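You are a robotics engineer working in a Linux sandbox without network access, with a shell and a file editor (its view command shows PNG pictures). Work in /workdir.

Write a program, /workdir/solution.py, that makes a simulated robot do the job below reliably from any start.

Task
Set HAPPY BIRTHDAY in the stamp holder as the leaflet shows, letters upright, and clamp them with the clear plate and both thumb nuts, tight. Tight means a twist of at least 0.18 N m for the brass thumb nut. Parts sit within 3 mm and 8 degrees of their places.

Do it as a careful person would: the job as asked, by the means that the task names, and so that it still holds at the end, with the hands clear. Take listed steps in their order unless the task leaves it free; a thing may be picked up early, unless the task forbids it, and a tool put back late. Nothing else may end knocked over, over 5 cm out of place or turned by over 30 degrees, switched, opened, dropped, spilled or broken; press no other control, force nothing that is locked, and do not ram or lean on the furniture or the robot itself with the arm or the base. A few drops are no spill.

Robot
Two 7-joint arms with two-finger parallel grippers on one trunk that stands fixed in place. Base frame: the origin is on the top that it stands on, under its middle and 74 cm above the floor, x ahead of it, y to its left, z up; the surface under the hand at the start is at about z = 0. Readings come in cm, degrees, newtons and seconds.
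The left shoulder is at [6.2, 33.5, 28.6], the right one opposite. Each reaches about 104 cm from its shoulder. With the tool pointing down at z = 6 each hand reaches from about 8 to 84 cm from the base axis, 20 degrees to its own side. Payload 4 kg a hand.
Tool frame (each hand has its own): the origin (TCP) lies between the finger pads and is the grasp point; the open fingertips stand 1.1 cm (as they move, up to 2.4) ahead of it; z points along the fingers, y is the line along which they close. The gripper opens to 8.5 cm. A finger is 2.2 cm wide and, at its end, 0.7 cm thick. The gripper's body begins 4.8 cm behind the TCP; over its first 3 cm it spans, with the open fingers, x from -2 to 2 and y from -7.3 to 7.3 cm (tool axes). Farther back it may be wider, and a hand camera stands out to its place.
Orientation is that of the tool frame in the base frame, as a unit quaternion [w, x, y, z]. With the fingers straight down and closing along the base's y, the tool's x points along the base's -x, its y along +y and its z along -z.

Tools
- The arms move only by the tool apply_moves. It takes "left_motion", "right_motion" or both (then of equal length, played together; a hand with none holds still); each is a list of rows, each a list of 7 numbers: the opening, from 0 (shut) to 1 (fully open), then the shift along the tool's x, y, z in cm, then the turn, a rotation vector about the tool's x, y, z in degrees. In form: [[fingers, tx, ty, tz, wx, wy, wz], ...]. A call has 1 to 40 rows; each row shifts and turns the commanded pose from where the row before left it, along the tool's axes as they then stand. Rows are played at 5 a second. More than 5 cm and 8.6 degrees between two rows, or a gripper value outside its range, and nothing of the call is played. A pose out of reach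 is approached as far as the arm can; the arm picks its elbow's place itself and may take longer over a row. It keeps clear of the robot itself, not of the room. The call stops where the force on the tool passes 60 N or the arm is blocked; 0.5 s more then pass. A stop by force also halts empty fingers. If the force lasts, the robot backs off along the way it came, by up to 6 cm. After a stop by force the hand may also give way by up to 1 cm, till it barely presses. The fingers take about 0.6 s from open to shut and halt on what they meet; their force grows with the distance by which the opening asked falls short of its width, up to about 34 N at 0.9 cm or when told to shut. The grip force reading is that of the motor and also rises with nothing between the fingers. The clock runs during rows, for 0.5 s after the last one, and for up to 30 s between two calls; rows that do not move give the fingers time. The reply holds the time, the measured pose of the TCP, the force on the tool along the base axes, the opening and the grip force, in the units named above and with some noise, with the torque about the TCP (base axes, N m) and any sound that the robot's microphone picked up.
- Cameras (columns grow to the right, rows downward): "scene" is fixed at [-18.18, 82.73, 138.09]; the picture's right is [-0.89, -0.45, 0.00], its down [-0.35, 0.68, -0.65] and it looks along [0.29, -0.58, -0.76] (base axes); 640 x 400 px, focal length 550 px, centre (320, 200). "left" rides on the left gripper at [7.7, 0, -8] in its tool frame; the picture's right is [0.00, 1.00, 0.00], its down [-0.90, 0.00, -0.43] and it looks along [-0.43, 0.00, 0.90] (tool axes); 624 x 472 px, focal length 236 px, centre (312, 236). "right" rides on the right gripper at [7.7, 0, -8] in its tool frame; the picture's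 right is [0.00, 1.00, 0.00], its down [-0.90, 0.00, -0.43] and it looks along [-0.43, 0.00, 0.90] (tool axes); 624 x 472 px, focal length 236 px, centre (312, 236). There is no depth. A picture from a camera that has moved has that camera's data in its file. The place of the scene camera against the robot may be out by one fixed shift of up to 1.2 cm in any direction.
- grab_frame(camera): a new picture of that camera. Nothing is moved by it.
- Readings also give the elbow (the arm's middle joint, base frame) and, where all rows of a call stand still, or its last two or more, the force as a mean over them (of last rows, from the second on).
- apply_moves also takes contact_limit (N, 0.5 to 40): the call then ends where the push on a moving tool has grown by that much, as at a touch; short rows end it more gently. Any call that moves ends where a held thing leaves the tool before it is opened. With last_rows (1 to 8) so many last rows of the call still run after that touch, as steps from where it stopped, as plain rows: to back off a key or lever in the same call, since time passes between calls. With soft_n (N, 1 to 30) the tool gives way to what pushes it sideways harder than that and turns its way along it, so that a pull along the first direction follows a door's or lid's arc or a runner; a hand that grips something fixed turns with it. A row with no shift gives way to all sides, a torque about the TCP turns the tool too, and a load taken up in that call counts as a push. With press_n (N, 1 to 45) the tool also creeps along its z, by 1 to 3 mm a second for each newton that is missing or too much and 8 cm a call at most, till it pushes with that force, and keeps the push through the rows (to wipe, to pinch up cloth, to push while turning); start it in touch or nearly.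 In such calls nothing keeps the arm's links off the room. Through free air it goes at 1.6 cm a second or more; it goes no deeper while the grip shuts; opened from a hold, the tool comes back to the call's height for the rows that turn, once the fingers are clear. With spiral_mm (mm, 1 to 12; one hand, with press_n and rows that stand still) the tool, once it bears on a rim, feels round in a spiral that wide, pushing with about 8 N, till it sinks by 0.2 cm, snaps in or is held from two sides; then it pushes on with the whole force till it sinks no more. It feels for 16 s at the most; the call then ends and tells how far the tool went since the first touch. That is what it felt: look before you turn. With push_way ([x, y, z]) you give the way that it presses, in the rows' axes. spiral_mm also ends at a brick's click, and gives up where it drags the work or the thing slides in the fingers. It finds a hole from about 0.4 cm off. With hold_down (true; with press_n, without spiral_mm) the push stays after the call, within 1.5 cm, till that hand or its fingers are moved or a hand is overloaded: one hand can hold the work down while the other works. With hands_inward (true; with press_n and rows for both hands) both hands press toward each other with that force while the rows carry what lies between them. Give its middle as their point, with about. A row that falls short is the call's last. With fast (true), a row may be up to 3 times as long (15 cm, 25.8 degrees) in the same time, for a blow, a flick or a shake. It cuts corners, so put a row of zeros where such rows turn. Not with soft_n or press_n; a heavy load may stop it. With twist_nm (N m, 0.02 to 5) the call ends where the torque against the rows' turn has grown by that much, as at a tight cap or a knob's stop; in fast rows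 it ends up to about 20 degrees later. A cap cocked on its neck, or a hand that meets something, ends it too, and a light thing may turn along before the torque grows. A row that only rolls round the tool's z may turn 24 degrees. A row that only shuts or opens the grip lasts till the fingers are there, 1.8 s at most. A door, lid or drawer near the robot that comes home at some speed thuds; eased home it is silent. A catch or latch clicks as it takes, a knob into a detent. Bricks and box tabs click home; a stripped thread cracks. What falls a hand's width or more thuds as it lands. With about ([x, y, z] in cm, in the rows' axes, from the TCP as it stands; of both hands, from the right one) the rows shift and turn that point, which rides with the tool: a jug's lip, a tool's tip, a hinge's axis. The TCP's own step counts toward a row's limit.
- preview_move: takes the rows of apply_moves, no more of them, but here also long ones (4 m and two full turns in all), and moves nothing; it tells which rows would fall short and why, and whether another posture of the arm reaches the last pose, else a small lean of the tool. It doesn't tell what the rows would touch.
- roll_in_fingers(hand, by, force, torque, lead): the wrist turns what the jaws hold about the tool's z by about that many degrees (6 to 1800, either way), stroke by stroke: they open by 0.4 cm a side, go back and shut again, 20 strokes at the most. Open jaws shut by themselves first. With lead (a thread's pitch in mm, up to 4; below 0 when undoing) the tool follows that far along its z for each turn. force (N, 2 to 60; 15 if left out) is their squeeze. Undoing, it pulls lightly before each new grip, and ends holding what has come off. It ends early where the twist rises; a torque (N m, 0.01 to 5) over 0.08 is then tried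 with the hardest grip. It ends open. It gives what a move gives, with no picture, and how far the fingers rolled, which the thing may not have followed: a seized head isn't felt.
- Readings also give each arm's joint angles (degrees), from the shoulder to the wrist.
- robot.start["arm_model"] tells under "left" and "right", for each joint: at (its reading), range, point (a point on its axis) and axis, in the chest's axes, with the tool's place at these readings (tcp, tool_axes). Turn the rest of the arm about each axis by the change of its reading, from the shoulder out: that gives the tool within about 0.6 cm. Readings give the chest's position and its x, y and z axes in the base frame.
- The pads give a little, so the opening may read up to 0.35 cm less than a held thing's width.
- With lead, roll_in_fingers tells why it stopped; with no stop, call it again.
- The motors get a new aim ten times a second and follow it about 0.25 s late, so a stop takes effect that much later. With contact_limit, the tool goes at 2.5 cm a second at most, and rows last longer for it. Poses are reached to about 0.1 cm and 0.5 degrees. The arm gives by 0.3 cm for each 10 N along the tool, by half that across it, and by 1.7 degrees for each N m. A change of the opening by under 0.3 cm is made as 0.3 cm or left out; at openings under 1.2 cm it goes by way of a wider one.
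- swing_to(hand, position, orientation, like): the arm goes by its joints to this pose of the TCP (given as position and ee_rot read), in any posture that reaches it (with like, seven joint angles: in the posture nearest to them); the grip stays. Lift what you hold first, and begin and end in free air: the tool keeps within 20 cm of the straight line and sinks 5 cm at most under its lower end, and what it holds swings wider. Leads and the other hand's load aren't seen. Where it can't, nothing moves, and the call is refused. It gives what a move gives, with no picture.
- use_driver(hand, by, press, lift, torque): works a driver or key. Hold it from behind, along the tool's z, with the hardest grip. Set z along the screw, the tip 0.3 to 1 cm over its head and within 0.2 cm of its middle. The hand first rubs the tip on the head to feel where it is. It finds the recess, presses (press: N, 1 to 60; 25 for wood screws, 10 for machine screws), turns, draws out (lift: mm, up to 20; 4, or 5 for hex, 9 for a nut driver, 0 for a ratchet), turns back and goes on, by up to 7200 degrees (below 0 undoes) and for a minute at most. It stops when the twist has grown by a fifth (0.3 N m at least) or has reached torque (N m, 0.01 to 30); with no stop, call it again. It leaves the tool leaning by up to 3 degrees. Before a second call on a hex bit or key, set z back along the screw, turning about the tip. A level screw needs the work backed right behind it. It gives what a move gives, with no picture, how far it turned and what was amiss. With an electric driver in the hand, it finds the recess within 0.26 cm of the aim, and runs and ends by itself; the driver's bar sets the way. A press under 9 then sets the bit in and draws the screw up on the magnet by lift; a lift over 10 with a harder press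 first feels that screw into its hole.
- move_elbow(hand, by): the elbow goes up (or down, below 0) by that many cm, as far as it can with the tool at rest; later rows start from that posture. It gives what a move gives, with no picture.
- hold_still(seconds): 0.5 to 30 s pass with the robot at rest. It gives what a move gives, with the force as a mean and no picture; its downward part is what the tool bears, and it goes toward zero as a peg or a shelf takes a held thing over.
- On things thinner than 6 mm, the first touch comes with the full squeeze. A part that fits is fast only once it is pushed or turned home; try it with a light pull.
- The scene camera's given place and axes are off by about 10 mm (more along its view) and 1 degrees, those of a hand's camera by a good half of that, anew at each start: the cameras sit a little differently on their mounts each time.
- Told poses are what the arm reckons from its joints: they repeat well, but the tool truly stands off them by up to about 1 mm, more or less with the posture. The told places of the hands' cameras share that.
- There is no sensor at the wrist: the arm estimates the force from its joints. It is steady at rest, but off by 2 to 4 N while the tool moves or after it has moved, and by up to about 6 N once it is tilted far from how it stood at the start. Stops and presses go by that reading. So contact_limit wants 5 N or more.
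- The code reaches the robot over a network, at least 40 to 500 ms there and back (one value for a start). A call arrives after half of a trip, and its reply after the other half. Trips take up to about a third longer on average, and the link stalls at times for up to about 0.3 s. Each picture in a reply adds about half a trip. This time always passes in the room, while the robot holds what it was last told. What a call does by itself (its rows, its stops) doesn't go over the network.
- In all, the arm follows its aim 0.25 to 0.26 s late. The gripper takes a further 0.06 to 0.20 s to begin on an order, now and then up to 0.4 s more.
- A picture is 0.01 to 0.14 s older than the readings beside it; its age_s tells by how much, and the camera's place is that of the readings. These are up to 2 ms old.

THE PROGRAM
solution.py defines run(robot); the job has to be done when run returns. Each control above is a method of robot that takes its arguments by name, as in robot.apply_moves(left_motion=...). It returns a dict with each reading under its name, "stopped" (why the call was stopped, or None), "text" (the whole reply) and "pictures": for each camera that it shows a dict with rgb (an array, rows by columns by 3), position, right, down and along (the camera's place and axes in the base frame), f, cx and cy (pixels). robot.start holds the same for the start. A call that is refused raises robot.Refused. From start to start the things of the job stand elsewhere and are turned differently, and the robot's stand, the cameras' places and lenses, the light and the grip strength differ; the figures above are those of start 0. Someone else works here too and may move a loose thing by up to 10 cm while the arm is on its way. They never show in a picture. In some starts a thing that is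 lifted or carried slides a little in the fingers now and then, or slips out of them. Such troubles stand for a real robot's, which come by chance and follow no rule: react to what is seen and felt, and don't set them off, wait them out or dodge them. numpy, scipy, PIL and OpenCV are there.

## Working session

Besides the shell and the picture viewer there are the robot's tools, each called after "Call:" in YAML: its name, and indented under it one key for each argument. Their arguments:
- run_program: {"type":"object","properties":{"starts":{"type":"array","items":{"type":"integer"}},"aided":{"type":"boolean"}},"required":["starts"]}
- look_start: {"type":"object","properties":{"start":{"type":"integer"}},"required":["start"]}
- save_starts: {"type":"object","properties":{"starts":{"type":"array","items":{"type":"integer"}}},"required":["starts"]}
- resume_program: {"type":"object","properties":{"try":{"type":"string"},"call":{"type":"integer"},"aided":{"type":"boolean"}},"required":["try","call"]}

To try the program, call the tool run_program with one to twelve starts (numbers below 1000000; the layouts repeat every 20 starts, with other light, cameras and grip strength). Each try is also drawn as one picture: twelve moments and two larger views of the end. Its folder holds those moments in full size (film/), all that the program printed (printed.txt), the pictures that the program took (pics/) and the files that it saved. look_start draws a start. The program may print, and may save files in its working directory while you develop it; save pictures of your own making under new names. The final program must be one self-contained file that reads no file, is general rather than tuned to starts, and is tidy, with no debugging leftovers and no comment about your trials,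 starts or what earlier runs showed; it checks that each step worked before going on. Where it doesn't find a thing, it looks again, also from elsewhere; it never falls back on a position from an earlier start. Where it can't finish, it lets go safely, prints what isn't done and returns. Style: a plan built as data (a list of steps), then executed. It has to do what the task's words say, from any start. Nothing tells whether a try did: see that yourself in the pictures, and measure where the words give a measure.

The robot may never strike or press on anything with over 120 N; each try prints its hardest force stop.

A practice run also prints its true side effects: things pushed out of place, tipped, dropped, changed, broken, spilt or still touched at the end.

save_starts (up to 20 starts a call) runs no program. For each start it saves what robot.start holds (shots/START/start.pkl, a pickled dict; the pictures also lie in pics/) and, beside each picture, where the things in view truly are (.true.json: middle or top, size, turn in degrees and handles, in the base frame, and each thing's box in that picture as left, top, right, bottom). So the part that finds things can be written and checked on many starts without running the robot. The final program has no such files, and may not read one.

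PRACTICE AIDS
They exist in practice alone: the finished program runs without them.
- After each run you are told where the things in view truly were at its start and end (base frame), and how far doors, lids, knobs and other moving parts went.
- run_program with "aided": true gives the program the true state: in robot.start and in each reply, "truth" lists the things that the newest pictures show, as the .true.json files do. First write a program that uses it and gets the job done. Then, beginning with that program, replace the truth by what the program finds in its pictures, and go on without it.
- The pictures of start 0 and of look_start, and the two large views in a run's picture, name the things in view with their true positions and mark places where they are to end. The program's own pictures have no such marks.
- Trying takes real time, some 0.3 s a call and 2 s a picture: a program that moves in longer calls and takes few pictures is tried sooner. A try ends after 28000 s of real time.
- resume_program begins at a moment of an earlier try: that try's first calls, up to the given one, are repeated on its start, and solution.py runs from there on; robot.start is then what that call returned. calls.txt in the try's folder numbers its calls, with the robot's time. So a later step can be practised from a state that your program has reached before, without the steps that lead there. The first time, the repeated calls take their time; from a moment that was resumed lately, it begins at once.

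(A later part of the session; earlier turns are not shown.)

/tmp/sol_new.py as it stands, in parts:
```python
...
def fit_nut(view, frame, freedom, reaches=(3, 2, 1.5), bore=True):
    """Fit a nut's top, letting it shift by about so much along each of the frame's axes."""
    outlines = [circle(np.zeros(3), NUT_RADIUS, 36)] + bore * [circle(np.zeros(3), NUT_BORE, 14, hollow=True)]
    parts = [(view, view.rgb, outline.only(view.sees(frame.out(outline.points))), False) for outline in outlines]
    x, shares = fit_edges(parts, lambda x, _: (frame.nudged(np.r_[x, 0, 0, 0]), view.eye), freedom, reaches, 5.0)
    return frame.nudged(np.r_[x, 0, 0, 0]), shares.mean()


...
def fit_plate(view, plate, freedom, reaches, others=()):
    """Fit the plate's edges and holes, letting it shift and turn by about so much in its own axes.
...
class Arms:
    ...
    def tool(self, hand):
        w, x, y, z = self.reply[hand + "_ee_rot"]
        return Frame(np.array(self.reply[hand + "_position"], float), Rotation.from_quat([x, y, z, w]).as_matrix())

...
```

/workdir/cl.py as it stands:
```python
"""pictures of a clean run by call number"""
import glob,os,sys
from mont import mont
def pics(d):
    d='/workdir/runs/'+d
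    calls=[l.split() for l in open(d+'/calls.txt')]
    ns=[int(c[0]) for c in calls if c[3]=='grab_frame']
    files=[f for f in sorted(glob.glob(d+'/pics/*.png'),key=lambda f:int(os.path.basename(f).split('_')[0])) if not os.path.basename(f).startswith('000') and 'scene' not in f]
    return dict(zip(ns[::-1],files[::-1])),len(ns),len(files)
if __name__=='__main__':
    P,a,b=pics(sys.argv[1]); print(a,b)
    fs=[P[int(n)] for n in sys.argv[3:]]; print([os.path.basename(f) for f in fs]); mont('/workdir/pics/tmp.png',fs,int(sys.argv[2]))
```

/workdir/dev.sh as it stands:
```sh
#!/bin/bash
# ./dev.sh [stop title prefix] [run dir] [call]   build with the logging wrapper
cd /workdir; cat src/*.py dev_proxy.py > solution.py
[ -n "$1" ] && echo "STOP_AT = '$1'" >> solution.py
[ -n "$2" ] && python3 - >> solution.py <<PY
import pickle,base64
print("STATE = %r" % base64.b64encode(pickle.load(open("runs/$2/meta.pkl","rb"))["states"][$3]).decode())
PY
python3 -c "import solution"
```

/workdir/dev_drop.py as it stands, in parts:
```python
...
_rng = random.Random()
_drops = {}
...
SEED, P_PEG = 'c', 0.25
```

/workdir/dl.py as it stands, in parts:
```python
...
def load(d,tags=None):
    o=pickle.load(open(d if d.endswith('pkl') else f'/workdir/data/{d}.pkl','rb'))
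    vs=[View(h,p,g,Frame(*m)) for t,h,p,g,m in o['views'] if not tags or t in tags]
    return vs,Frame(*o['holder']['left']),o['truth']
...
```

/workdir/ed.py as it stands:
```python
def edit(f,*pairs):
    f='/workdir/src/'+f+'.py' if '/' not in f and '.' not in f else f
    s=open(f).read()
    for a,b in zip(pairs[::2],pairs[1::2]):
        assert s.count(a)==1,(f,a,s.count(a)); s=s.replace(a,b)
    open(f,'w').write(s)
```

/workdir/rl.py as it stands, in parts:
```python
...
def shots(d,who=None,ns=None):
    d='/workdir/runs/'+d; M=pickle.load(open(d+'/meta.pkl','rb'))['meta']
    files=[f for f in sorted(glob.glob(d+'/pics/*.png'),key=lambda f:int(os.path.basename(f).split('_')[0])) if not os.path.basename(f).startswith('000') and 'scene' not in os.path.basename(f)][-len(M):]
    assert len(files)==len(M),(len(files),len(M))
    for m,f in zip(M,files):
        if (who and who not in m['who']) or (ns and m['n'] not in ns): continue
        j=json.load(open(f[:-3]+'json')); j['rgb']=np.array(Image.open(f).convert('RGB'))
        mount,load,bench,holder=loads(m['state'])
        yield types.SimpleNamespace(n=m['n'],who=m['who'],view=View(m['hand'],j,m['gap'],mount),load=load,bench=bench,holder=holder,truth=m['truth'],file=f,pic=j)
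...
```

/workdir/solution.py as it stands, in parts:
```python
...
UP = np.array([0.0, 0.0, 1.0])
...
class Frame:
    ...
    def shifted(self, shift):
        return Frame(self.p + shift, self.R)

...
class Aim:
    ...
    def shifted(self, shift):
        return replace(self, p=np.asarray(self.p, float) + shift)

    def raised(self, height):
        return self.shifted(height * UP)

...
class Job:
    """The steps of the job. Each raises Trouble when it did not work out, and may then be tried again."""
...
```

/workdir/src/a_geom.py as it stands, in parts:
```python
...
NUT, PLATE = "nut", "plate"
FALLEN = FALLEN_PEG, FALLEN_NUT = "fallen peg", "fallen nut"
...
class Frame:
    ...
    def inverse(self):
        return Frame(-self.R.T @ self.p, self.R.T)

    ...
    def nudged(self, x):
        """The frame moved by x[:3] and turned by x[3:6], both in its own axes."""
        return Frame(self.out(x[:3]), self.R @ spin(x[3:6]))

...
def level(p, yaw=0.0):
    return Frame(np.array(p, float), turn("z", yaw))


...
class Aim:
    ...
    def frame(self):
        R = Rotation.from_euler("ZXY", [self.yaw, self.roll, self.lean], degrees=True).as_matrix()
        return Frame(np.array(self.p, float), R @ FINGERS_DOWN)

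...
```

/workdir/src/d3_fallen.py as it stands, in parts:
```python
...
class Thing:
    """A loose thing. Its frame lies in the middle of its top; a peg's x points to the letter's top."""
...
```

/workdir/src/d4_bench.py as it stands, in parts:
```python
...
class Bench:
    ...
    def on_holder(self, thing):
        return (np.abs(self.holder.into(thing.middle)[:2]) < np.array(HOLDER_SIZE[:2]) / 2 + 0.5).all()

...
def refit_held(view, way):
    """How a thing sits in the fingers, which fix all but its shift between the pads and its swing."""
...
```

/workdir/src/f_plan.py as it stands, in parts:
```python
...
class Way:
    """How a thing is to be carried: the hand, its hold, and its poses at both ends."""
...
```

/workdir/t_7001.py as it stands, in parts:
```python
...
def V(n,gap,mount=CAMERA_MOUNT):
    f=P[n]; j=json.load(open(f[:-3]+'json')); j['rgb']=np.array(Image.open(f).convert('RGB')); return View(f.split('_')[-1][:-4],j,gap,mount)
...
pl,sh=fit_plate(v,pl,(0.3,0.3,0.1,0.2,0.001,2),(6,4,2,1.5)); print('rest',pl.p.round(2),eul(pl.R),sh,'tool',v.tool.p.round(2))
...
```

View /workdir/pics/tmp.png

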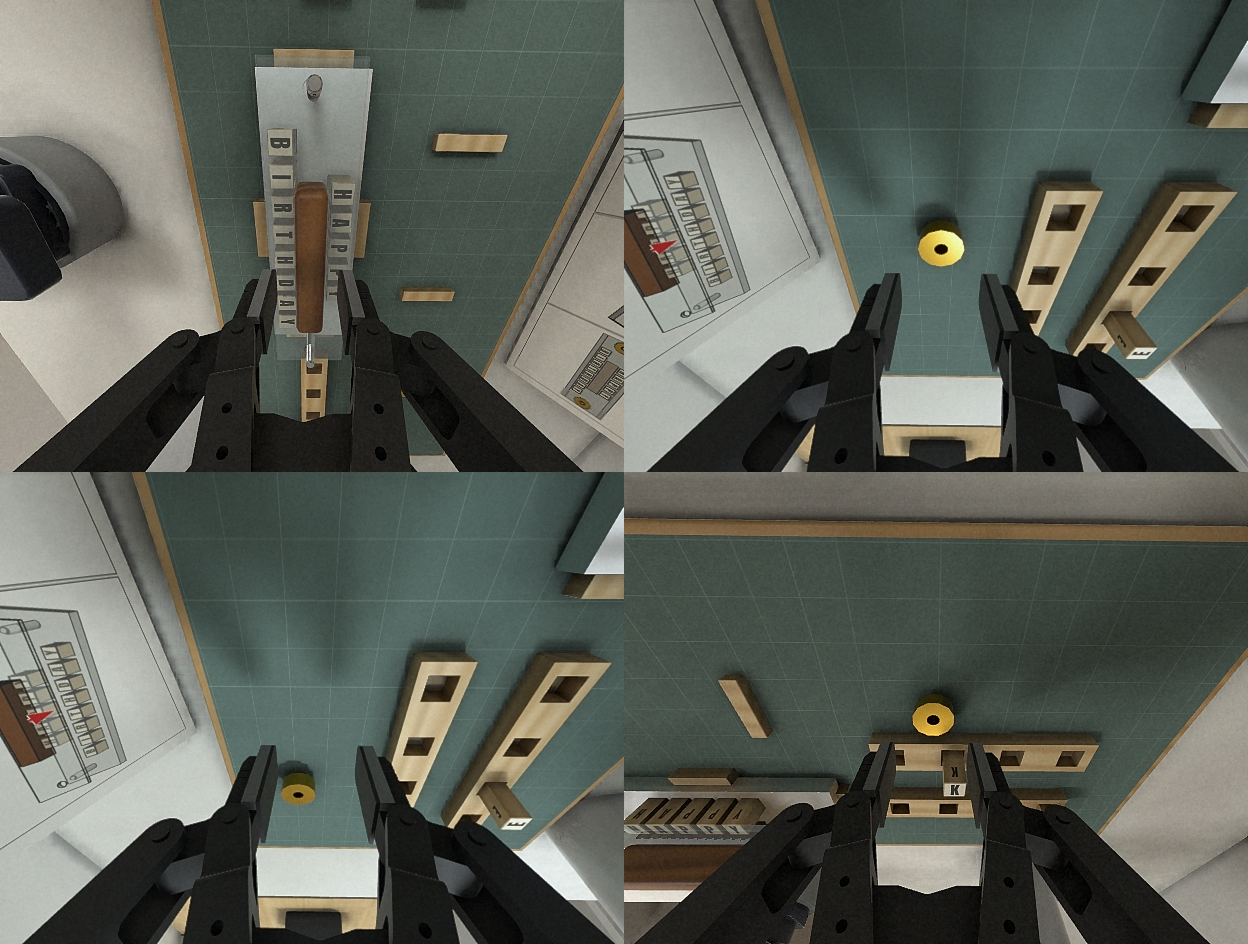

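```bash
cd /workdir && export OMP_NUM_THREADS=1 && cat > t_ps.py <<'E'
"""in-hand plate: tight fit against multi-start, with the prior shifted to mimic slides"""
from rl import *
from multiprocessing import Pool
def eul(R): return Rotation.from_matrix(R).as_euler('xyz',degrees=True).round(1)
def wide(view,frame):
    return max((fit_plate(view, frame.nudged([0,0,-s,p,0,0]), (0.05, 0.3, 0.2, 2.0, 0.01, 0.3), (5, 3, 2, 1.5)) for s in (0,0.5,1.0,1.5) for p in (-4,0,4)),key=lambda f:f[1])
def one(d):
    out=[]
    for s in shots(d,'bring'):
        if s.load is None or s.load.thing.name!=PLATE: continue
        t=[t for t in s.truth or [] if 'plate' in t['name']]
        v=s.view; fr=v.tool@s.load.held
        f,sh=fit_plate(v,fr,(0.05, 0.3, 0.03, 0.3, 0.01, 0.3), (5, 3, 2, 1.5))
        t0=time.time(); g,sh2=wide(v,fr); dt=time.time()-t0
        g2,sh3=wide(v,fr.nudged([0,0,0.9,-3,0,0]))
        tc=np.array(t[0]['centre']) if t else fr.out([0,0,1.2])
        e=lambda F:(F.out([0,0,1.2])-tc).round(2)
        out.append('%s %d %s prior %s tilt %s| tight %.2f %s | wide %.2f %s p%.1f | slid %.2f %s p%.1f %.1fs'%(d[:3]+d[9:],s.n,'H' if s.bench.on_holder(Thing(PLATE,fr)) else 'b',e(fr)[2],t[0]['tilt'] if t else '-',sh,e(f),sh2,e(g),eul(fr.R.T@g.R)[0],sh3,e(g2),eul(fr.R.T@g2.R)[0],dt))
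    return out
if __name__=='__main__':
    ds=[os.path.basename(d) for a in sys.argv[1:] for d in sorted(glob.glob('runs/'+a+'*')) if os.path.exists(d+'/meta.pkl')]
    with Pool(2) as p:
        for o in p.imap(one,ds):
            for l in o: print(l.replace('  ',' ').replace('  ',' '),flush=True)
E
time python3 t_ps.py 021 019 025
```

```text
0214002 301 b prior -0.03 tilt 0| tight 0.79 [ 0. -0.08 -0.01] | wide 0.94 [ 0.01 -0.1 -0. ] p0.2 | slid 0.96 [ 0. -0.09 0. ] p0.2 0.1s
0214002 303 H prior -0.06 tilt 0| tight 0.75 [ 0. -0.03 -0.03] | wide 0.75 [ 0. -0.03 -0.02] p0.2 | slid 0.79 [ 0. -0.03 -0.02] p0.2 0.1s
0214004 266 b prior -0.02 tilt 0| tight 0.99 [ 0.07 0.02 -0.01] | wide 0.99 [ 0.07 0.02 -0.01] p-0.1 | slid 1.00 [0.07 0.02 0.03] p-0.3 0.1s
0214004 268 H prior -0.04 tilt 0| tight 0.75 [ 0.09 0.11 -0.06] | wide 0.75 [ 0.08 0.11 -0.07] p0.0 | slid 0.79 [0.09 0.09 0.01] p-0.3 0.1s
0214007 295 b prior -0.11 tilt 0| tight 1.00 [ 0.04 0.03 -0.07] | wide 1.00 [ 0.05 0.03 -0.05] p0.0 | slid 1.00 [ 0.05 0.03 -0.05] p0.0 0.1s
0214007 297 H prior -0.07 tilt 0| tight 0.79 [ 0.07 0. -0.02] | wide 0.79 [0.07 0.01 0.01] p-0.0 | slid 0.79 [0.07 0.01 0.02] p-0.1 0.1s
0214008 253 b prior -0.08 tilt 0| tight 0.88 [ 0.09 -0.01 -0.05] | wide 0.98 [ 0.09 0. -0.13] p-0.4 | slid 0.98 [ 0.09 0. -0.13] p-0.4 0.1s
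0214008 255 H prior -0.05 tilt 0| tight 0.57 [ 0.09 -0.01 -0.04] | wide 0.62 [ 0.09 -0. -0.08] p-0.2 | slid 0.62 [ 0.09 0. -0.11] p-0.4 0.1s
0214010 259 b prior -0.02 tilt 0| tight 0.98 [ 0.05 0.01 -0.07] | wide 0.98 [ 0.05 0.01 -0.07] p0.3 | slid 1.00 [ 0.05 0.01 -0.07] p0.3 0.1s
0214010 261 H prior -0.01 tilt 0| tight 0.83 [ 0.04 0.08 -0.02] | wide 0.83 [ 0.04 0.08 -0.02] p0.0 | slid 0.83 [ 0.04 0.08 -0.01] p-0.0 0.1s
0214012 244 b prior -0.02 tilt 0| tight 0.83 [-0. 0.03 -0.01] | wide 0.90 [-0. 0.01 0. ] p-0.1 | slid 0.92 [-0. 0.01 -0. ] p-0.1 0.1s
0214012 246 H prior -0.0 tilt 0| tight 0.67 [-0. 0.06 -0.01] | wide 0.67 [-0. 0.06 -0.01] p0.0 | slid 0.67 [-0. 0.06 -0.01] p0.0 0.1s
0214013 270 b prior 0.08 tilt 0| tight 0.96 [0.02 0.14 0.06] | wide 0.96 [0.02 0.14 0.06] p0.3 | slid 0.96 [0.02 0.14 0.06] p0.3 0.1s
0214013 272 H prior 0.02 tilt 0| tight 0.62 [0.05 0.13 0.03] | wide 0.62 [0.04 0.12 0.04] p0.0 | slid 0.62 [0.04 0.13 0.11] p-0.3 0.1s
0214014 243 b prior 0.07 tilt 0| tight 0.89 [-0.09 0.09 0.05] | wide 0.98 [-0.08 0.12 -0.15] p-1.1 | slid 0.97 [-0.08 0.12 -0.15] p-1.1 0.1s
0214014 245 H prior 0.11 tilt 0| tight 0.71 [-0.11 0.11 0.12] | wide 0.71 [-0.1 0.14 0.06] p-0.5 | slid 0.71 [-0.11 0.11 0.15] p0.1 0.1s
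0214015 242 b prior -0.04 tilt 0| tight 0.99 [ 0. 0.1 -0.03] | wide 0.99 [ 0. 0.1 -0.02] p-0.1 | slid 1.00 [ 0. 0.1 -0.02] p-0.1 0.1s
0214015 244 H prior -0.03 tilt 0| tight 0.62 [-0.04 0.13 -0.01] | wide 0.67 [ 0.02 0.07 -0.36] p2.3 | slid 0.62 [-0.04 0.13 0. ] p0.2 0.1s
0214016 256 b prior -0.03 tilt 1| tight 0.90 [-0.03 0.04 -0.04] | wide 0.99 [-0.01 0.06 -0.19] p-0.6 | slid 1.00 [-0.02 0.05 -0.13] p-0.3 0.1s
0214016 258 H prior -0.07 tilt 0| tight 0.62 [-0.1 0.02 -0.03] | wide 0.66 [-0.05 0.04 0.22] p2.1 | slid 0.62 [-0.1 0.04 -0.12] p-0.7 0.1s
0214018 257 b prior 0.0 tilt 0| tight 0.38 [0.06 0.08 0.03] | wide 0.71 [ 0.07 -0.01 -0.1 ] p1.5 | slid 0.86 [0.06 0.02 0.05] p0.1 0.1s
0214018 259 H prior -0.03 tilt 0| tight 0.62 [ 0.08 -0.02 -0. ] | wide 0.79 [ 0.08 -0.03 0.01] p0.2 | slid 0.79 [ 0.08 -0.03 0.03] p0.2 0.2s
0193000 322 b prior -0.06 tilt 0| tight 1.00 [-0.03 0.1 -0.01] | wide 1.00 [-0.03 0.09 -0. ] p0.2 | slid 1.00 [-0.03 0.09 0.02] p0.0 0.1s
0193000 324 H prior 0.02 tilt 0| tight 0.71 [0.02 0.09 0.07] | wide 0.75 [0.02 0.08 0.08] p0.2 | slid 0.75 [0.02 0.1 0.19] p-0.4 0.1s
0193001 363 b prior -0.02 tilt 0| tight 0.95 [0.07 0.07 0.06] | wide 0.98 [0.07 0.06 0.07] p-0.2 | slid 1.00 [0.07 0.06 0.07] p-0.2 0.1s
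0193001 365 H prior -0.0 tilt 0| tight 0.75 [0.05 0.08 0.02] | wide 0.83 [0.05 0.07 0.03] p0.1 | slid 0.83 [0.05 0.06 0.04] p0.2 0.1s
0193003 253 b prior 0.66 tilt 0| tight 0.09 [-0. -0.03 0.55] | wide 1.00 [ 0.02 -0. 0. ] p-0.5 | slid 0.99 [ 0.03 0.02 -0.14] p-1.4 0.1s
0193003 255 H prior 0.63 tilt 0| tight 0.33 [-0.01 -0. 0.54] | wide 0.79 [ 0.11 0.11 -0.24] p-1.4 | slid 0.58 [0.1 0.02 0.08] p-0.2 0.1s
0193006 299 b prior 0.04 tilt 0| tight 0.94 [-0.06 -0.02 0. ] | wide 1.00 [-0.06 -0.01 -0.08] p-0.5 | slid 0.98 [-0.05 -0.01 -0.11] p-0.7 0.1s
0193006 301 H prior 0.02 tilt 0| tight 0.58 [-0.03 -0.02 0.05] | wide 0.62 [-0.03 0.08 -0.26] p-1.3 | slid 0.62 [-0.01 -0.04 0.21] p0.8 0.1s
0193009 239 b prior 0.02 tilt 0| tight 0.97 [-0.1 -0.05 0.07] | wide 0.98 [-0.1 -0.03 -0.02] p-0.2 | slid 0.97 [-0.09 -0.01 -0.13] p-0.9 0.1s
0193009 241 H prior 0.04 tilt 0| tight 0.67 [-0.04 0.07 0.03] | wide 0.71 [-0.04 -0. -0.13] p-1.5 | slid 0.75 [-0.04 -0.04 0.06] p-0.2 0.1s
0193011 275 b prior 0.03 tilt 0| tight 0.89 [-0.13 0.03 0.03] | wide 0.96 [-0.12 0.07 -0.17] p-1.3 | slid 0.98 [-0.12 0.04 -0. ] p-0.2 0.1s
0193011 277 H prior 0.06 tilt 0| tight 0.75 [-0.12 0.1 0.07] | wide 0.79 [-0.11 0.11 -0. ] p-0.6 | slid 0.75 [-0.12 0.1 0.09] p-0.0 0.2s
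0193017 258 b prior -0.22 tilt 0| tight 0.00 [ 0.12 0.04 -0.21] | wide 0.53 [ 0.12 -0.04 -0.26] p0.6 | slid 0.88 [ 0.12 0.1 -0.18] p0.3 0.1s
0193017 260 H prior -0.19 tilt 0| tight 0.00 [ 0.13 0.23 -0.18] | wide 0.47 [ 0.12 0.05 -0.23] p0.6 | slid 0.42 [ 0.13 -0.13 -0.12] p0.2 0.1s
0193019 243 b prior 0.44 tilt 0| tight 0.38 [ 0.02 -0.08 0.3 ] | wide 0.94 [ 0.04 -0.05 0.03] p-0.2 | slid 0.94 [ 0.04 -0.05 0.03] p-0.2 0.1s
0193019 245 H prior 0.47 tilt 1| tight 0.62 [-0.05 -0.05 0.37] | wide 0.75 [ 0. -0.03 0.08] p-0.2 | slid 0.67 [ 0.02 0.01 -0.11] p-1.5 0.1s
0256020 448 b prior 0.02 tilt 0| tight 0.96 [0.02 0.13 0.01] | wide 0.96 [0.02 0.13 0.01] p0.4 | slid 0.97 [0.02 0.13 0.01] p0.4 0.1s
0256020 450 H prior 0.06 tilt 0| tight 0.88 [-0. 0.09 0.08] | wide 0.88 [-0. 0.09 0.09] p-0.1 | slid 0.88 [-0. 0.09 0.09] p-0.1 0.1s
0256022 410 b prior 0.08 tilt 0| tight 0.95 [ 0.05 -0.01 0.05] | wide 0.98 [ 0.06 -0.01 0.01] p-0.3 | slid 0.97 [ 0.05 -0.01 0.04] p-0.1 0.1s
0256033 395 b prior -0.18 tilt 0| tight 0.99 [-0.01 0.03 -0.14] | wide 1.00 [-0.01 0.05 -0. ] p-0.7 | slid 1.00 [-0.01 0.03 -0.1 ] p-0.2 0.1s
0256033 397 H prior -0.07 tilt 0| tight 0.58 [ 0.02 0.03 -0.04] | wide 0.75 [ 0.07 -0.33 -0.35] p0.1 | slid 0.70 [ 0.17 -0.18 -0.67] p-2.3 0.1s
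0256035 458 b prior 0.02 tilt 0| tight 0.93 [-0. -0.1 0. ] | wide 0.94 [ 0.01 -0.08 -0.16] p-1.0 | slid 0.93 [ 0.01 -0.07 -0.16] p-1.0 0.1s
0256038 261 b prior 0.0 tilt 0| tight 0.91 [-0. 0.08 0.01] | wide 0.98 [ 0. 0.1 -0.13] p-0.7 | slid 0.97 [ 0. 0.09 -0.05] p-0.2 0.1s
real	0m12.362s
user	0m22.559s
sys	0m0.608s
```

```bash
cd /workdir && export OMP_NUM_THREADS=1 && python3 - <<'E'
from ed import edit
edit('d4_bench',
"""        fitted, share = fit_plate(view, frame, (0.05, 0.3, 0.03, 0.3, 0.01, 0.3), (5, 3, 2, 1.5))
        return view.tool.inverse() @ fitted if share > 0.6 else way.held
""",
"""        fitted, share = fit_plate(view, frame, (0.05, 0.3, 0.03, 0.3, 0.01, 0.3), (5, 3, 2, 1.5))
        slid, slid_share = max((fit_plate(view, frame.nudged([0, 0, -slide, swing, 0, 0]),
                                          (0.05, 0.3, 0.2, 2.0, 0.01, 0.3), (5, 3, 2, 1.5))
                                for slide in np.arange(-0.8, 2.1, 0.4) for swing in (-4, 0, 4)), key=lambda fit: fit[1])
        if slid_share > max(share + 0.2, 0.82):
            return view.tool.inverse() @ slid
        return view.tool.inverse() @ fitted if share > 0.6 else way.held
""")
E
cat >> t_7001.py <<'E'
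print()
for seq in ((365,367,375,379),(407,409)):
  way=None
  for n in seq:
    v=V(n,1.8,mount)
    if way is None: way=Way(Thing(PLATE,pl),'left',v.tool.inverse()@level((v.tool.p[0],v.tool.p[1],pl.p[2]+3),pl.yaw),1.8,3.4,None,0)
    way=replace(way,held=refit_held(v,way)); f=v.tool@way.held
    print(n,f.p.round(2),eul(f.R),way.held.p.round(2),fit_plate(v,f,(0.05, 0.3, 0.03, 0.3, 0.01, 0.3), (5, 3, 2, 1.5))[1])
E
python3 t_7001.py | tail -6
```

```text
365 [33.47 -6.95  4.13] [-1.26  0.01  0.64] [-0.02  0.    4.6 ] 0.9772727272727273
367 [22.04 -6.96  7.83] [-1.19  0.05  0.34] [-0.04 -0.04  4.57] 0.7613636363636364
375 [33.58 -6.96  4.21] [-1.26  0.02  0.23] [-0.02 -0.01  4.56] 0.9318181818181818
379 [33.61 -6.95  4.11] [ 0.01 -0.09  0.78] [-0.02  0.    4.63] 0.9659090909090909
407 [32.7  -7.    5.65] [ 0.01 -0.    0.25] [-0.03 -0.    3.04] 0.9186046511627907
409 [21.95 -6.93  8.72] [0.12 0.31 0.38] [-0.03 -0.02  3.57] 0.875
```

```bash
cd /workdir && export OMP_NUM_THREADS=1 && cat > t_ns.py <<'E'
"""in-hand nut / peg: refit against truth"""
from rl import *
from multiprocessing import Pool
def one(d):
    out=[]
    for s in shots(d,'bring'):
        if s.load is None or not s.truth: continue
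        name=s.load.thing.name
        if name==PLATE or (name==NUT)!=(KIND=='nut') or name in FALLEN: continue
        v=s.view; fr=v.tool@s.load.held; mid=lambda F:Thing(name,F).middle
        T=[t for t in s.truth if ('nut' if name==NUT else 'peg') in t['name']]
        if not T: continue
        t=min(T,key=lambda t:np.linalg.norm(t['centre']-mid(fr))); c=np.array(t['centre'])
        if np.linalg.norm(c-mid(fr))>2.5: continue
        g=v.tool@refit_held(v,s.load)
        sh=fit_nut(v,fr,(0.12, 0.12, 0.15), (6, 3, 2, 1.5))[1] if name==NUT else 0
        out.append((d[:3]+d[9:],s.n,name,(mid(fr)-c).round(2),(mid(g)-c).round(2),t['tilt'],round(sh,2)))
    return out
KIND=sys.argv[1]
if __name__=='__main__':
    ds=[os.path.basename(d) for a in sys.argv[2:] for d in sorted(glob.glob('runs/'+a+'*')) if os.path.exists(d+'/meta.pkl')]
    R=[]
    with Pool(2) as p:
        for o in p.imap(one,ds): R+=o
    print(len(R),'prior',np.median([np.abs(r[3]) for r in R],0),'fit',np.median([np.abs(r[4]) for r in R],0))
    for r in R:
        if np.abs(r[3]).max()>0.3 or np.abs(r[4]).max()>0.3: print(*r)
E
time python3 t_ns.py nut 015 016 019 021 023 025 026; time python3 t_ns.py peg 016 019 021 025
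```

```text
81 prior [0.04 0.05 0.05] fit [0.04 0.05 0.05]
551 prior [0.04 0.06 0.05] fit [0.04 0.06 0.05]
0214007 226 H [0.03 0.16 0.35] [0.03 0.16 0.03] 0 0
0214007 277 Y [-0.04 -0.35  0.12] [-0.04 -0.35  0.21] 1 0
0256020 380 D [-0.06  0.16  0.33] [-0.06  0.16  0.03] 0 0
0256020 393 A [-0.16  0.06 -0.06] [-0.16  0.06 -0.33] 1 0
0256025 202 I [ 0.05 -0.2   0.32] [ 0.05 -0.2   0.12] 0 0
0256026 127 A [-0.09 -0.39 -0.29] [-0.09 -0.39 -0.39] 4 0
real	0m12.065s
user	0m20.924s
sys	0m0.754s

real	0m31.342s
user	0m59.000s
sys	0m0.690s
```

```bash
cd /workdir && ./dev.sh "run the left nut" && tail -2 solution.py
```

```text
        p.log.close(); pickle.dump(dict(meta=p.meta, states=p.states), open('meta.pkl', 'wb'))
STOP_AT = 'run the left nut'
```

Call:
run_program:
  starts: [7001,3003,3019,5006,6026]
  aided: true

```text
start 7001: the program ran to its end; ended at 647 s after 373 calls; force stops 0; side effects: none; picture: runs/028_start7001/film.png
truly, at the start (base frame, cm): letter h peg middle [36.1, 14.2, 3.5], turned -75.0 degrees; letter a peg middle [45.8, -23.5, 2.5], turned 2.0 degrees; letter p peg middle [31.8, 6.9, 3.5], turned 161.0 degrees; letter p peg middle [26.9, -52.7, 0.8], turned 137.0 degrees; letter y peg middle [23.0, 28.7, 3.5], turned -149.0 degrees; letter b peg middle [33.6, -26.7, 3.5], turned -155.0 degrees; letter i peg middle [41.0, 21.7, 3.5], turned -174.0 degrees; letter r peg middle [40.3, -10.3, 3.5], turned 45.0 degrees; letter t peg middle [24.2, 6.4, 3.5], turned 162.0 degrees; letter h peg middle [26.5, -42.6, 3.5], turned -166.0 degrees; letter d peg middle [34.5, 19.0, 3.5], turned -131.0 degrees; letter a peg middle [41.6, -2.9, 3.5], turned -57.0 degrees; letter y peg middle [37.8, -25.6, 3.5], turned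 -159.0 degrees; clamp plate middle [33.5, -7.0, 4.0], turned -90.0 degrees; brass thumb nut middle [41.6, 14.7, 2.4], turned 108.0 degrees; brass thumb nut middle [41.6, -17.3, 2.4], turned -64.0 degrees
truly, at the end (base frame, cm): letter h peg middle [23.9, -2.9, 3.6], turned -90.0 degrees; letter a peg middle [20.1, -12.1, 3.6], turned -90.0 degrees; letter p peg middle [24.0, -7.1, 3.6], turned -90.0 degrees; letter p peg middle [24.0, -9.1, 3.6], turned -90.0 degrees; letter y peg middle [20.1, -14.1, 3.6], turned -90.0 degrees; letter b peg middle [20.1, 0.1, 3.6], turned -90.0 degrees; letter i peg middle [20.1, -1.9, 3.6], turned 90.0 degrees; letter r peg middle [20.1, -3.9, 3.6], turned -90.0 degrees; letter t peg middle [20.1, -6.1, 3.6], turned -90.0 degrees; letter h peg middle [20.1, -8.1, 3.6], turned -90.0 degrees; letter d peg middle [20.1, -10.1, 3.6], turned -90.0 degrees; letter a peg middle [24.0, -5.1, 3.6], turned -90.0 degrees; letter y peg middle [24.0, -11.1, 3.6], turned -90.0 degrees; clamp plate middle [22.0, -7.1, 7.3], turned -89.0 degrees; brass thumb nut middle [41.6, 14.7, 2.4], turned 108.0 degrees; brass thumb nut middle [41.6, -17.3, 2.4], turned -64.0 degrees
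dev stop

start 3003: the program ran to its end; ended at 439 s after 260 calls; force stops 0; side effects: none; picture: runs/028_start3003/film.png
truly, at the start (base frame, cm): letter h peg middle [31.6, 21.3, 3.5], turned -99.0 degrees; letter a peg middle [35.4, -27.7, 3.5], turned -155.0 degrees; letter p peg middle [38.7, 17.6, 3.5], turned 127.0 degrees; letter p peg middle [36.5, -22.0, 3.5], turned -14.0 degrees; letter y peg middle [24.9, 30.4, 3.5], turned 84.0 degrees; letter b peg middle [28.0, 8.6, 3.5], turned -89.0 degrees; letter i peg middle [43.1, 25.1, 3.5], turned -115.0 degrees; letter r peg middle [35.9, -6.8, 3.5], turned -37.0 degrees; letter t peg middle [39.5, 22.5, 3.5], turned -99.0 degrees; letter h peg middle [25.9, -28.5, 3.5], turned -164.0 degrees; letter d peg middle [43.0, 16.4, 3.5], turned -75.0 degrees; letter a peg middle [40.4, 8.3, 3.5], turned 34.0 degrees; letter y peg middle [26.3, -5.6, 3.5], turned 33.0 degrees; clamp plate middle [33.5, 8.0, 4.0], turned -90.0 degrees; brass thumb nut middle [26.4, 23.0, 2.4], turned -117.0 degrees; brass thumb nut middle [39.7, 4.1, 2.4], turned 4.0 degrees
truly, at the end (base frame, cm): letter h peg middle [24.0, 12.0, 3.6], turned -90.0 degrees; letter a peg middle [20.0, 3.0, 3.6], turned -90.0 degrees; letter p peg middle [23.9, 8.0, 3.6], turned -90.0 degrees; letter p peg middle [23.9, 6.0, 3.6], turned -90.0 degrees; letter y peg middle [20.0, 0.9, 3.6], turned -90.0 degrees; letter b peg middle [20.2, 15.1, 3.6], turned -90.0 degrees; letter i peg middle [20.2, 13.1, 3.6], turned 90.0 degrees; letter r peg middle [20.1, 11.1, 3.6], turned -90.0 degrees; letter t peg middle [20.0, 9.0, 3.6], turned -90.0 degrees; letter h peg middle [20.0, 7.0, 3.6], turned -90.0 degrees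; letter d peg middle [20.0, 5.0, 3.6], turned -90.0 degrees; letter a peg middle [23.9, 10.0, 3.6], turned -90.0 degrees; letter y peg middle [23.9, 3.9, 3.6], turned -90.0 degrees; clamp plate middle [21.9, 8.1, 7.3], turned -91.0 degrees; brass thumb nut middle [26.4, 23.0, 2.4], turned -117.0 degrees; brass thumb nut middle [39.7, 4.1, 2.4], turned 4.0 degrees
dev stop

start 3019: the program ran to its end; ended at 380 s after 250 calls; force stops 0; side effects: none; picture: runs/028_start3019/film.png
truly, at the start (base frame, cm): letter h peg middle [51.2, -3.9, 3.5], turned -38.0 degrees; letter a peg middle [36.0, -45.1, 3.5], turned 57.0 degrees; letter p peg middle [43.0, 2.2, 3.5], turned -124.0 degrees; letter p peg middle [44.7, -50.3, 3.5], turned -100.0 degrees; letter y peg middle [44.9, 12.9, 3.5], turned -5.0 degrees; letter b peg middle [38.9, -25.6, 3.5], turned -47.0 degrees; letter i peg middle [49.0, 21.6, 3.5], turned 57.0 degrees; letter r peg middle [50.4, 3.5, 3.5], turned 28.0 degrees; letter t peg middle [50.5, -9.2, 3.5], turned 57.0 degrees; letter h peg middle [31.3, -46.3, 3.5], turned 129.0 degrees; letter d peg middle [38.2, 23.3, 3.5], turned -41.0 degrees; letter a peg middle [51.5, 7.0, 3.5], turned -59.0 degrees; letter y peg middle [47.6, -27.4, 3.5], turned -172.0 degrees; clamp plate middle [43.5, -12.0, 4.0], turned -90.0 degrees; brass thumb nut middle [46.5, 7.0, 2.4], turned -90.0 degrees; brass thumb nut middle [45.7, -33.8, 2.4], turned 96.0 degrees
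truly, at the end (base frame, cm): letter h peg middle [34.0, -8.0, 3.6], turned -90.0 degrees; letter a peg middle [34.0, -10.1, 3.6], turned -90.0 degrees; letter p peg middle [34.0, -12.1, 3.6], turned -90.0 degrees; letter p peg middle [34.0, -14.1, 3.6], turned -90.0 degrees; letter y peg middle [34.0, -16.1, 3.6], turned -90.0 degrees; letter b peg middle [30.2, -4.9, 3.6], turned -90.0 degrees; letter i peg middle [30.1, -6.9, 3.6], turned -90.0 degrees; letter r peg middle [30.2, -8.9, 3.6], turned -90.0 degrees; letter t peg middle [30.2, -10.9, 3.6], turned -90.0 degrees; letter h peg middle [30.1, -13.0, 3.6], turned -90.0 degrees; letter d peg middle [30.1, -15.0, 3.6], turned -90.0 degrees; letter a peg middle [30.1, -17.0, 3.6], turned -90.0 degrees; letter y peg middle [30.1, -19.1, 3.6], turned -90.0 degrees; clamp plate middle [32.1, -12.0, 7.3], turned -90.0 degrees; brass thumb nut middle [45.7, -33.8, 2.4], turned 96.0 degrees; stamp holder middle [32.0, -12.0, 4.6], turned -90.0 degrees
dev stop

start 5006: the program ran to its end; ended at 649 s after 313 calls; force stops 0; side effects: none; picture: runs/028_start5006/film.png
truly, at the start (base frame, cm): letter h peg middle [33.1, 0.6, 3.5], turned -44.0 degrees; letter a peg middle [47.3, -22.5, 3.5], turned 16.0 degrees; letter p peg middle [45.2, 14.6, 3.5], turned 29.0 degrees; letter p peg middle [29.5, -33.0, 3.5], turned -30.0 degrees; letter y peg middle [31.5, 34.4, 2.3], turned -169.0 degrees; letter b peg middle [27.5, -18.6, 3.7], turned -90.0 degrees; letter i peg middle [25.6, 36.5, 3.5], turned 87.0 degrees; letter r peg middle [32.9, 8.8, 3.5], turned -94.0 degrees; letter t peg middle [44.8, 1.8, 3.5], turned 120.0 degrees; letter h peg middle [48.5, -10.5, 3.5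], turned 57.0 degrees; letter d peg middle [37.6, 33.4, 3.5], turned -19.0 degrees; letter a peg middle [46.2, 23.9, 3.5], turned 163.0 degrees; letter y peg middle [43.6, -8.0, 3.5], turned -16.0 degrees; clamp plate middle [38.5, 3.0, 4.0], turned -90.0 degrees; brass thumb nut middle [43.5, 18.5, 2.4], turned 94.0 degrees; brass thumb nut middle [38.6, -17.2, 2.4], turned -179.0 degrees
truly, at the end (base frame, cm): letter h peg middle [28.9, 7.1, 3.6], turned -90.0 degrees; letter a peg middle [28.9, 5.1, 3.6], turned -90.0 degrees; letter p peg middle [28.9, 3.0, 3.6], turned -90.0 degrees; letter p peg middle [28.9, 1.0, 3.6], turned -91.0 degrees; letter y peg middle [25.0, -4.0, 3.6], turned -90.0 degrees; letter b peg middle [25.1, 10.1, 3.6], turned -90.0 degrees; letter i peg middle [25.0, 8.1, 3.6], turned -90.0 degrees; letter r peg middle [25.1, 6.1, 3.6], turned -90.0 degrees; letter t peg middle [25.1, 4.1, 3.6], turned -90.0 degrees; letter h peg middle [25.0, 2.1, 3.6], turned -90.0 degrees; letter d peg middle [25.0, 0.0, 3.6], turned -90.0 degrees; letter a peg middle [25.0, -2.0, 3.6], turned -90.0 degrees; letter y peg middle [28.8, -1.1, 3.6], turned -90.0 degrees; clamp plate middle [26.9, 2.9, 7.3], turned -91.0 degrees; stamp holder middle [26.9, 3.0, 4.6], turned -90.0 degrees; stamp setting board middle [33.0, 3.0, 1.4], turned -90.0 degrees
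dev stop

start 6026: the program ran to its end; ended at 566 s after 316 calls; force stops 0; side effects: none; picture: runs/028_start6026/film.png
truly, at the start (base frame, cm): letter h peg middle [33.1, 0.6, 3.5], turned -44.0 degrees; letter a peg middle [47.3, -22.5, 3.5], turned 16.0 degrees; letter p peg middle [45.2, 14.6, 3.5], turned 29.0 degrees; letter p peg middle [29.5, -33.0, 3.5], turned -30.0 degrees; letter y peg middle [31.5, 34.4, 2.3], turned -169.0 degrees; letter b peg middle [27.5, -18.6, 3.7], turned -90.0 degrees; letter i peg middle [25.6, 36.5, 3.5], turned 87.0 degrees; letter r peg middle [32.9, 8.8, 3.5], turned -94.0 degrees; letter t peg middle [44.8, 1.8, 3.5], turned 120.0 degrees; letter h peg middle [48.5, -10.5, 3.5], turned 57.0 degrees; letter d peg middle [37.6, 33.4, 3.5], turned -19.0 degrees; letter a peg middle [46.2, 23.9, 3.5], turned 163.0 degrees; letter y peg middle [43.6, -8.0, 3.5], turned -16.0 degrees; clamp plate middle [38.5, 3.0, 4.0], turned -90.0 degrees; brass thumb nut middle [43.5, 18.5, 2.4], turned 94.0 degrees; brass thumb nut middle [38.6, -17.2, 2.4], turned -179.0 degrees
truly, at the end (base frame, cm): letter h peg middle [28.9, 7.0, 3.6], turned -90.0 degrees; letter a peg middle [29.0, 4.9, 3.6], turned -90.0 degrees; letter p peg middle [29.0, 2.9, 3.6], turned -90.0 degrees; letter p peg middle [29.0, 0.9, 3.6], turned -90.0 degrees; letter y peg middle [25.0, -4.1, 3.6], turned -90.0 degrees; letter b peg middle [25.1, 10.1, 3.6], turned -90.0 degrees; letter i peg middle [25.0, 8.1, 3.6], turned -90.0 degrees; letter r peg middle [25.0, 6.1, 3.6], turned -90.0 degrees; letter t peg middle [25.0, 4.1, 3.6], turned -90.0 degrees; letter h peg middle [25.0, 2.0, 3.6], turned -90.0 degrees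; letter d peg middle [25.0, 0.1, 3.6], turned -90.0 degrees; letter a peg middle [25.1, -2.1, 3.6], turned -90.0 degrees; letter y peg middle [29.0, -1.1, 3.6], turned -90.0 degrees; clamp plate middle [27.0, 2.9, 7.3], turned -90.0 degrees; brass thumb nut middle [43.5, 18.5, 2.4], turned 94.0 degrees; brass thumb nut middle [38.6, -17.2, 2.4], turned -179.0 degrees
dev stop
```

```bash
cd /workdir; cat dev_drop.py
```

```text
# ---- dev: make drops on purpose
import random
_rng = random.Random()
_drops = {}
P_DROP = {PLATE: (0.35, 1), NUT: (0.9, 5)}
_getattr = Proxy.__getattr__
def _scene(s):
    s.n += 1
    return s.r.grab_frame(camera='scene')['truth']
def _ga(s, name):
    f = _getattr(s, name)
    if name != 'apply_moves': return f
    def call(**k):
        fr, chain = sys._getframe(1), []
        while fr: chain.append(fr.f_code.co_name); fr = fr.f_back
        way = s.job.load if s.job else None
        if not _drops: _rng.seed(str(s.start['left_position']) + str(s.start['pictures']['scene']['position']) + SEED); _drops[0] = 0
        if way is None or 'travel' not in chain or way.hand + '_motion' not in k or 'recover' in chain: return f(**k)
        nm = way.thing.name; rows = [list(r) for r in k[way.hand + '_motion']]
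        key = nm if nm in P_DROP else len(s.job.bench.placed)
        p, most = P_DROP.get(nm, (P_PEG, 1))
        if len(rows) < 3 or _drops.get(key, 0) >= most or _rng.random() > p: return f(**k)
        _drops[key] = _drops.get(key, 0) + 1
        at = _rng.randrange(0, len(rows) - 1)
        rows = rows[:at + 2]
        for r in rows[at:]: r[0] = (way.width + 1.2) / FULL_GAP
        r = f(**{way.hand + '_motion': rows + [[rows[-1][0], 0, 0, 0, 0, 0, 0]]})
        r = f(**{way.hand + '_motion': [[0.0, 0, 0, 0, 0, 0, 0]]})
        H = s.job.bench.holder; here = np.array(r[way.hand + '_position'])
        known = [t.boxes[0].frame.p for t in s.job.bench.things if t.name != PLATE]
        T = [t for t in _scene(s) if ('plate' in t['name'] if nm == PLATE else ('nut' if nm == NUT else 'peg') in t['name'] and min(np.linalg.norm(np.array(t['centre']) - q) for q in known) > 0.6)]
        txt = '%d DROP %s at %s -> %s' % (s.n, nm, H.into(here).round().astype(int).tolist(), [(t['name'].split()[1], (H.into(t['centre']) + [0, 0, 3.2]).round(1).tolist(), t['tilt']) for t in T])
        print(txt); s.say(txt)
        return dict(r, stopped='dev drop')
    return call
Proxy.__getattr__ = _ga
def _only_start(self, stud):
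    if stud not in self.bench.placed: self.start_nut(stud)
    self.leave_nut(self.reach_nut(stud)[0], stud)
PLAN = [replace(st, action=_only_start) if st.title.startswith('run the') else st for st in PLAN if 'tighten' not in st.title]
_att = attempt
def attempt(robot, title, action, *arguments):
    try:
        action(*arguments)
    except (Trouble, robot.Refused) as trouble:
        if 'dev drop' not in str(trouble): print(f"{title}: {str(trouble)[:90]}")
        robot.say('!!', title, trouble)
        if 'is in sight' in str(trouble): raise RuntimeError('lost')
        return False
    return True
SEED, P_PEG = 'c', 0.25
```

```bash
cd /workdir && python3 - <<'E'
from ed import edit
edit('g_job',
"""def attempt(robot, title, action, *arguments):
    try:
        action(*arguments)
    except (Trouble, robot.Refused) as trouble:
""",
"""def attempt(robot, title, action, *arguments):
    \"\"\"Tell whether an action worked out. A refused call or a fit that breaks down counts as trouble too.\"\"\"
    try:
        action(*arguments)
    except (Trouble, robot.Refused, ValueError, cv2.error) as trouble:
""")
edit('dev_drop.py',
"P_DROP = {PLATE: (0.35, 1), NUT: (0.9, 5)}","P_DROP = {PLATE: (0.3, 1), NUT: (0.3, 2)}",
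"SEED, P_PEG = 'c', 0.25",
"""SEED, P_PEG = 'd', 0.22
_take = Job.take
def _slid_take(self, way):
    if way.thing.name != PLATE or 'slid' in _drops: return _take(self, way)
    s = _drops['slid'] = _rng.uniform(0.6, 1.5); print('SLIDE %.2f' % s)
    _take(self, replace(way, held=way.held.shifted(s * UP), pick=way.pick.raised(s)))
    self.load = replace(self.load, held=self.load.held.shifted(-s * UP), pick=way.pick)
Job.take = _slid_take""")
E
./dev.sh && cat dev_drop.py >> solution.py && python3 -c "import solution"
```

```text
(no output)
```

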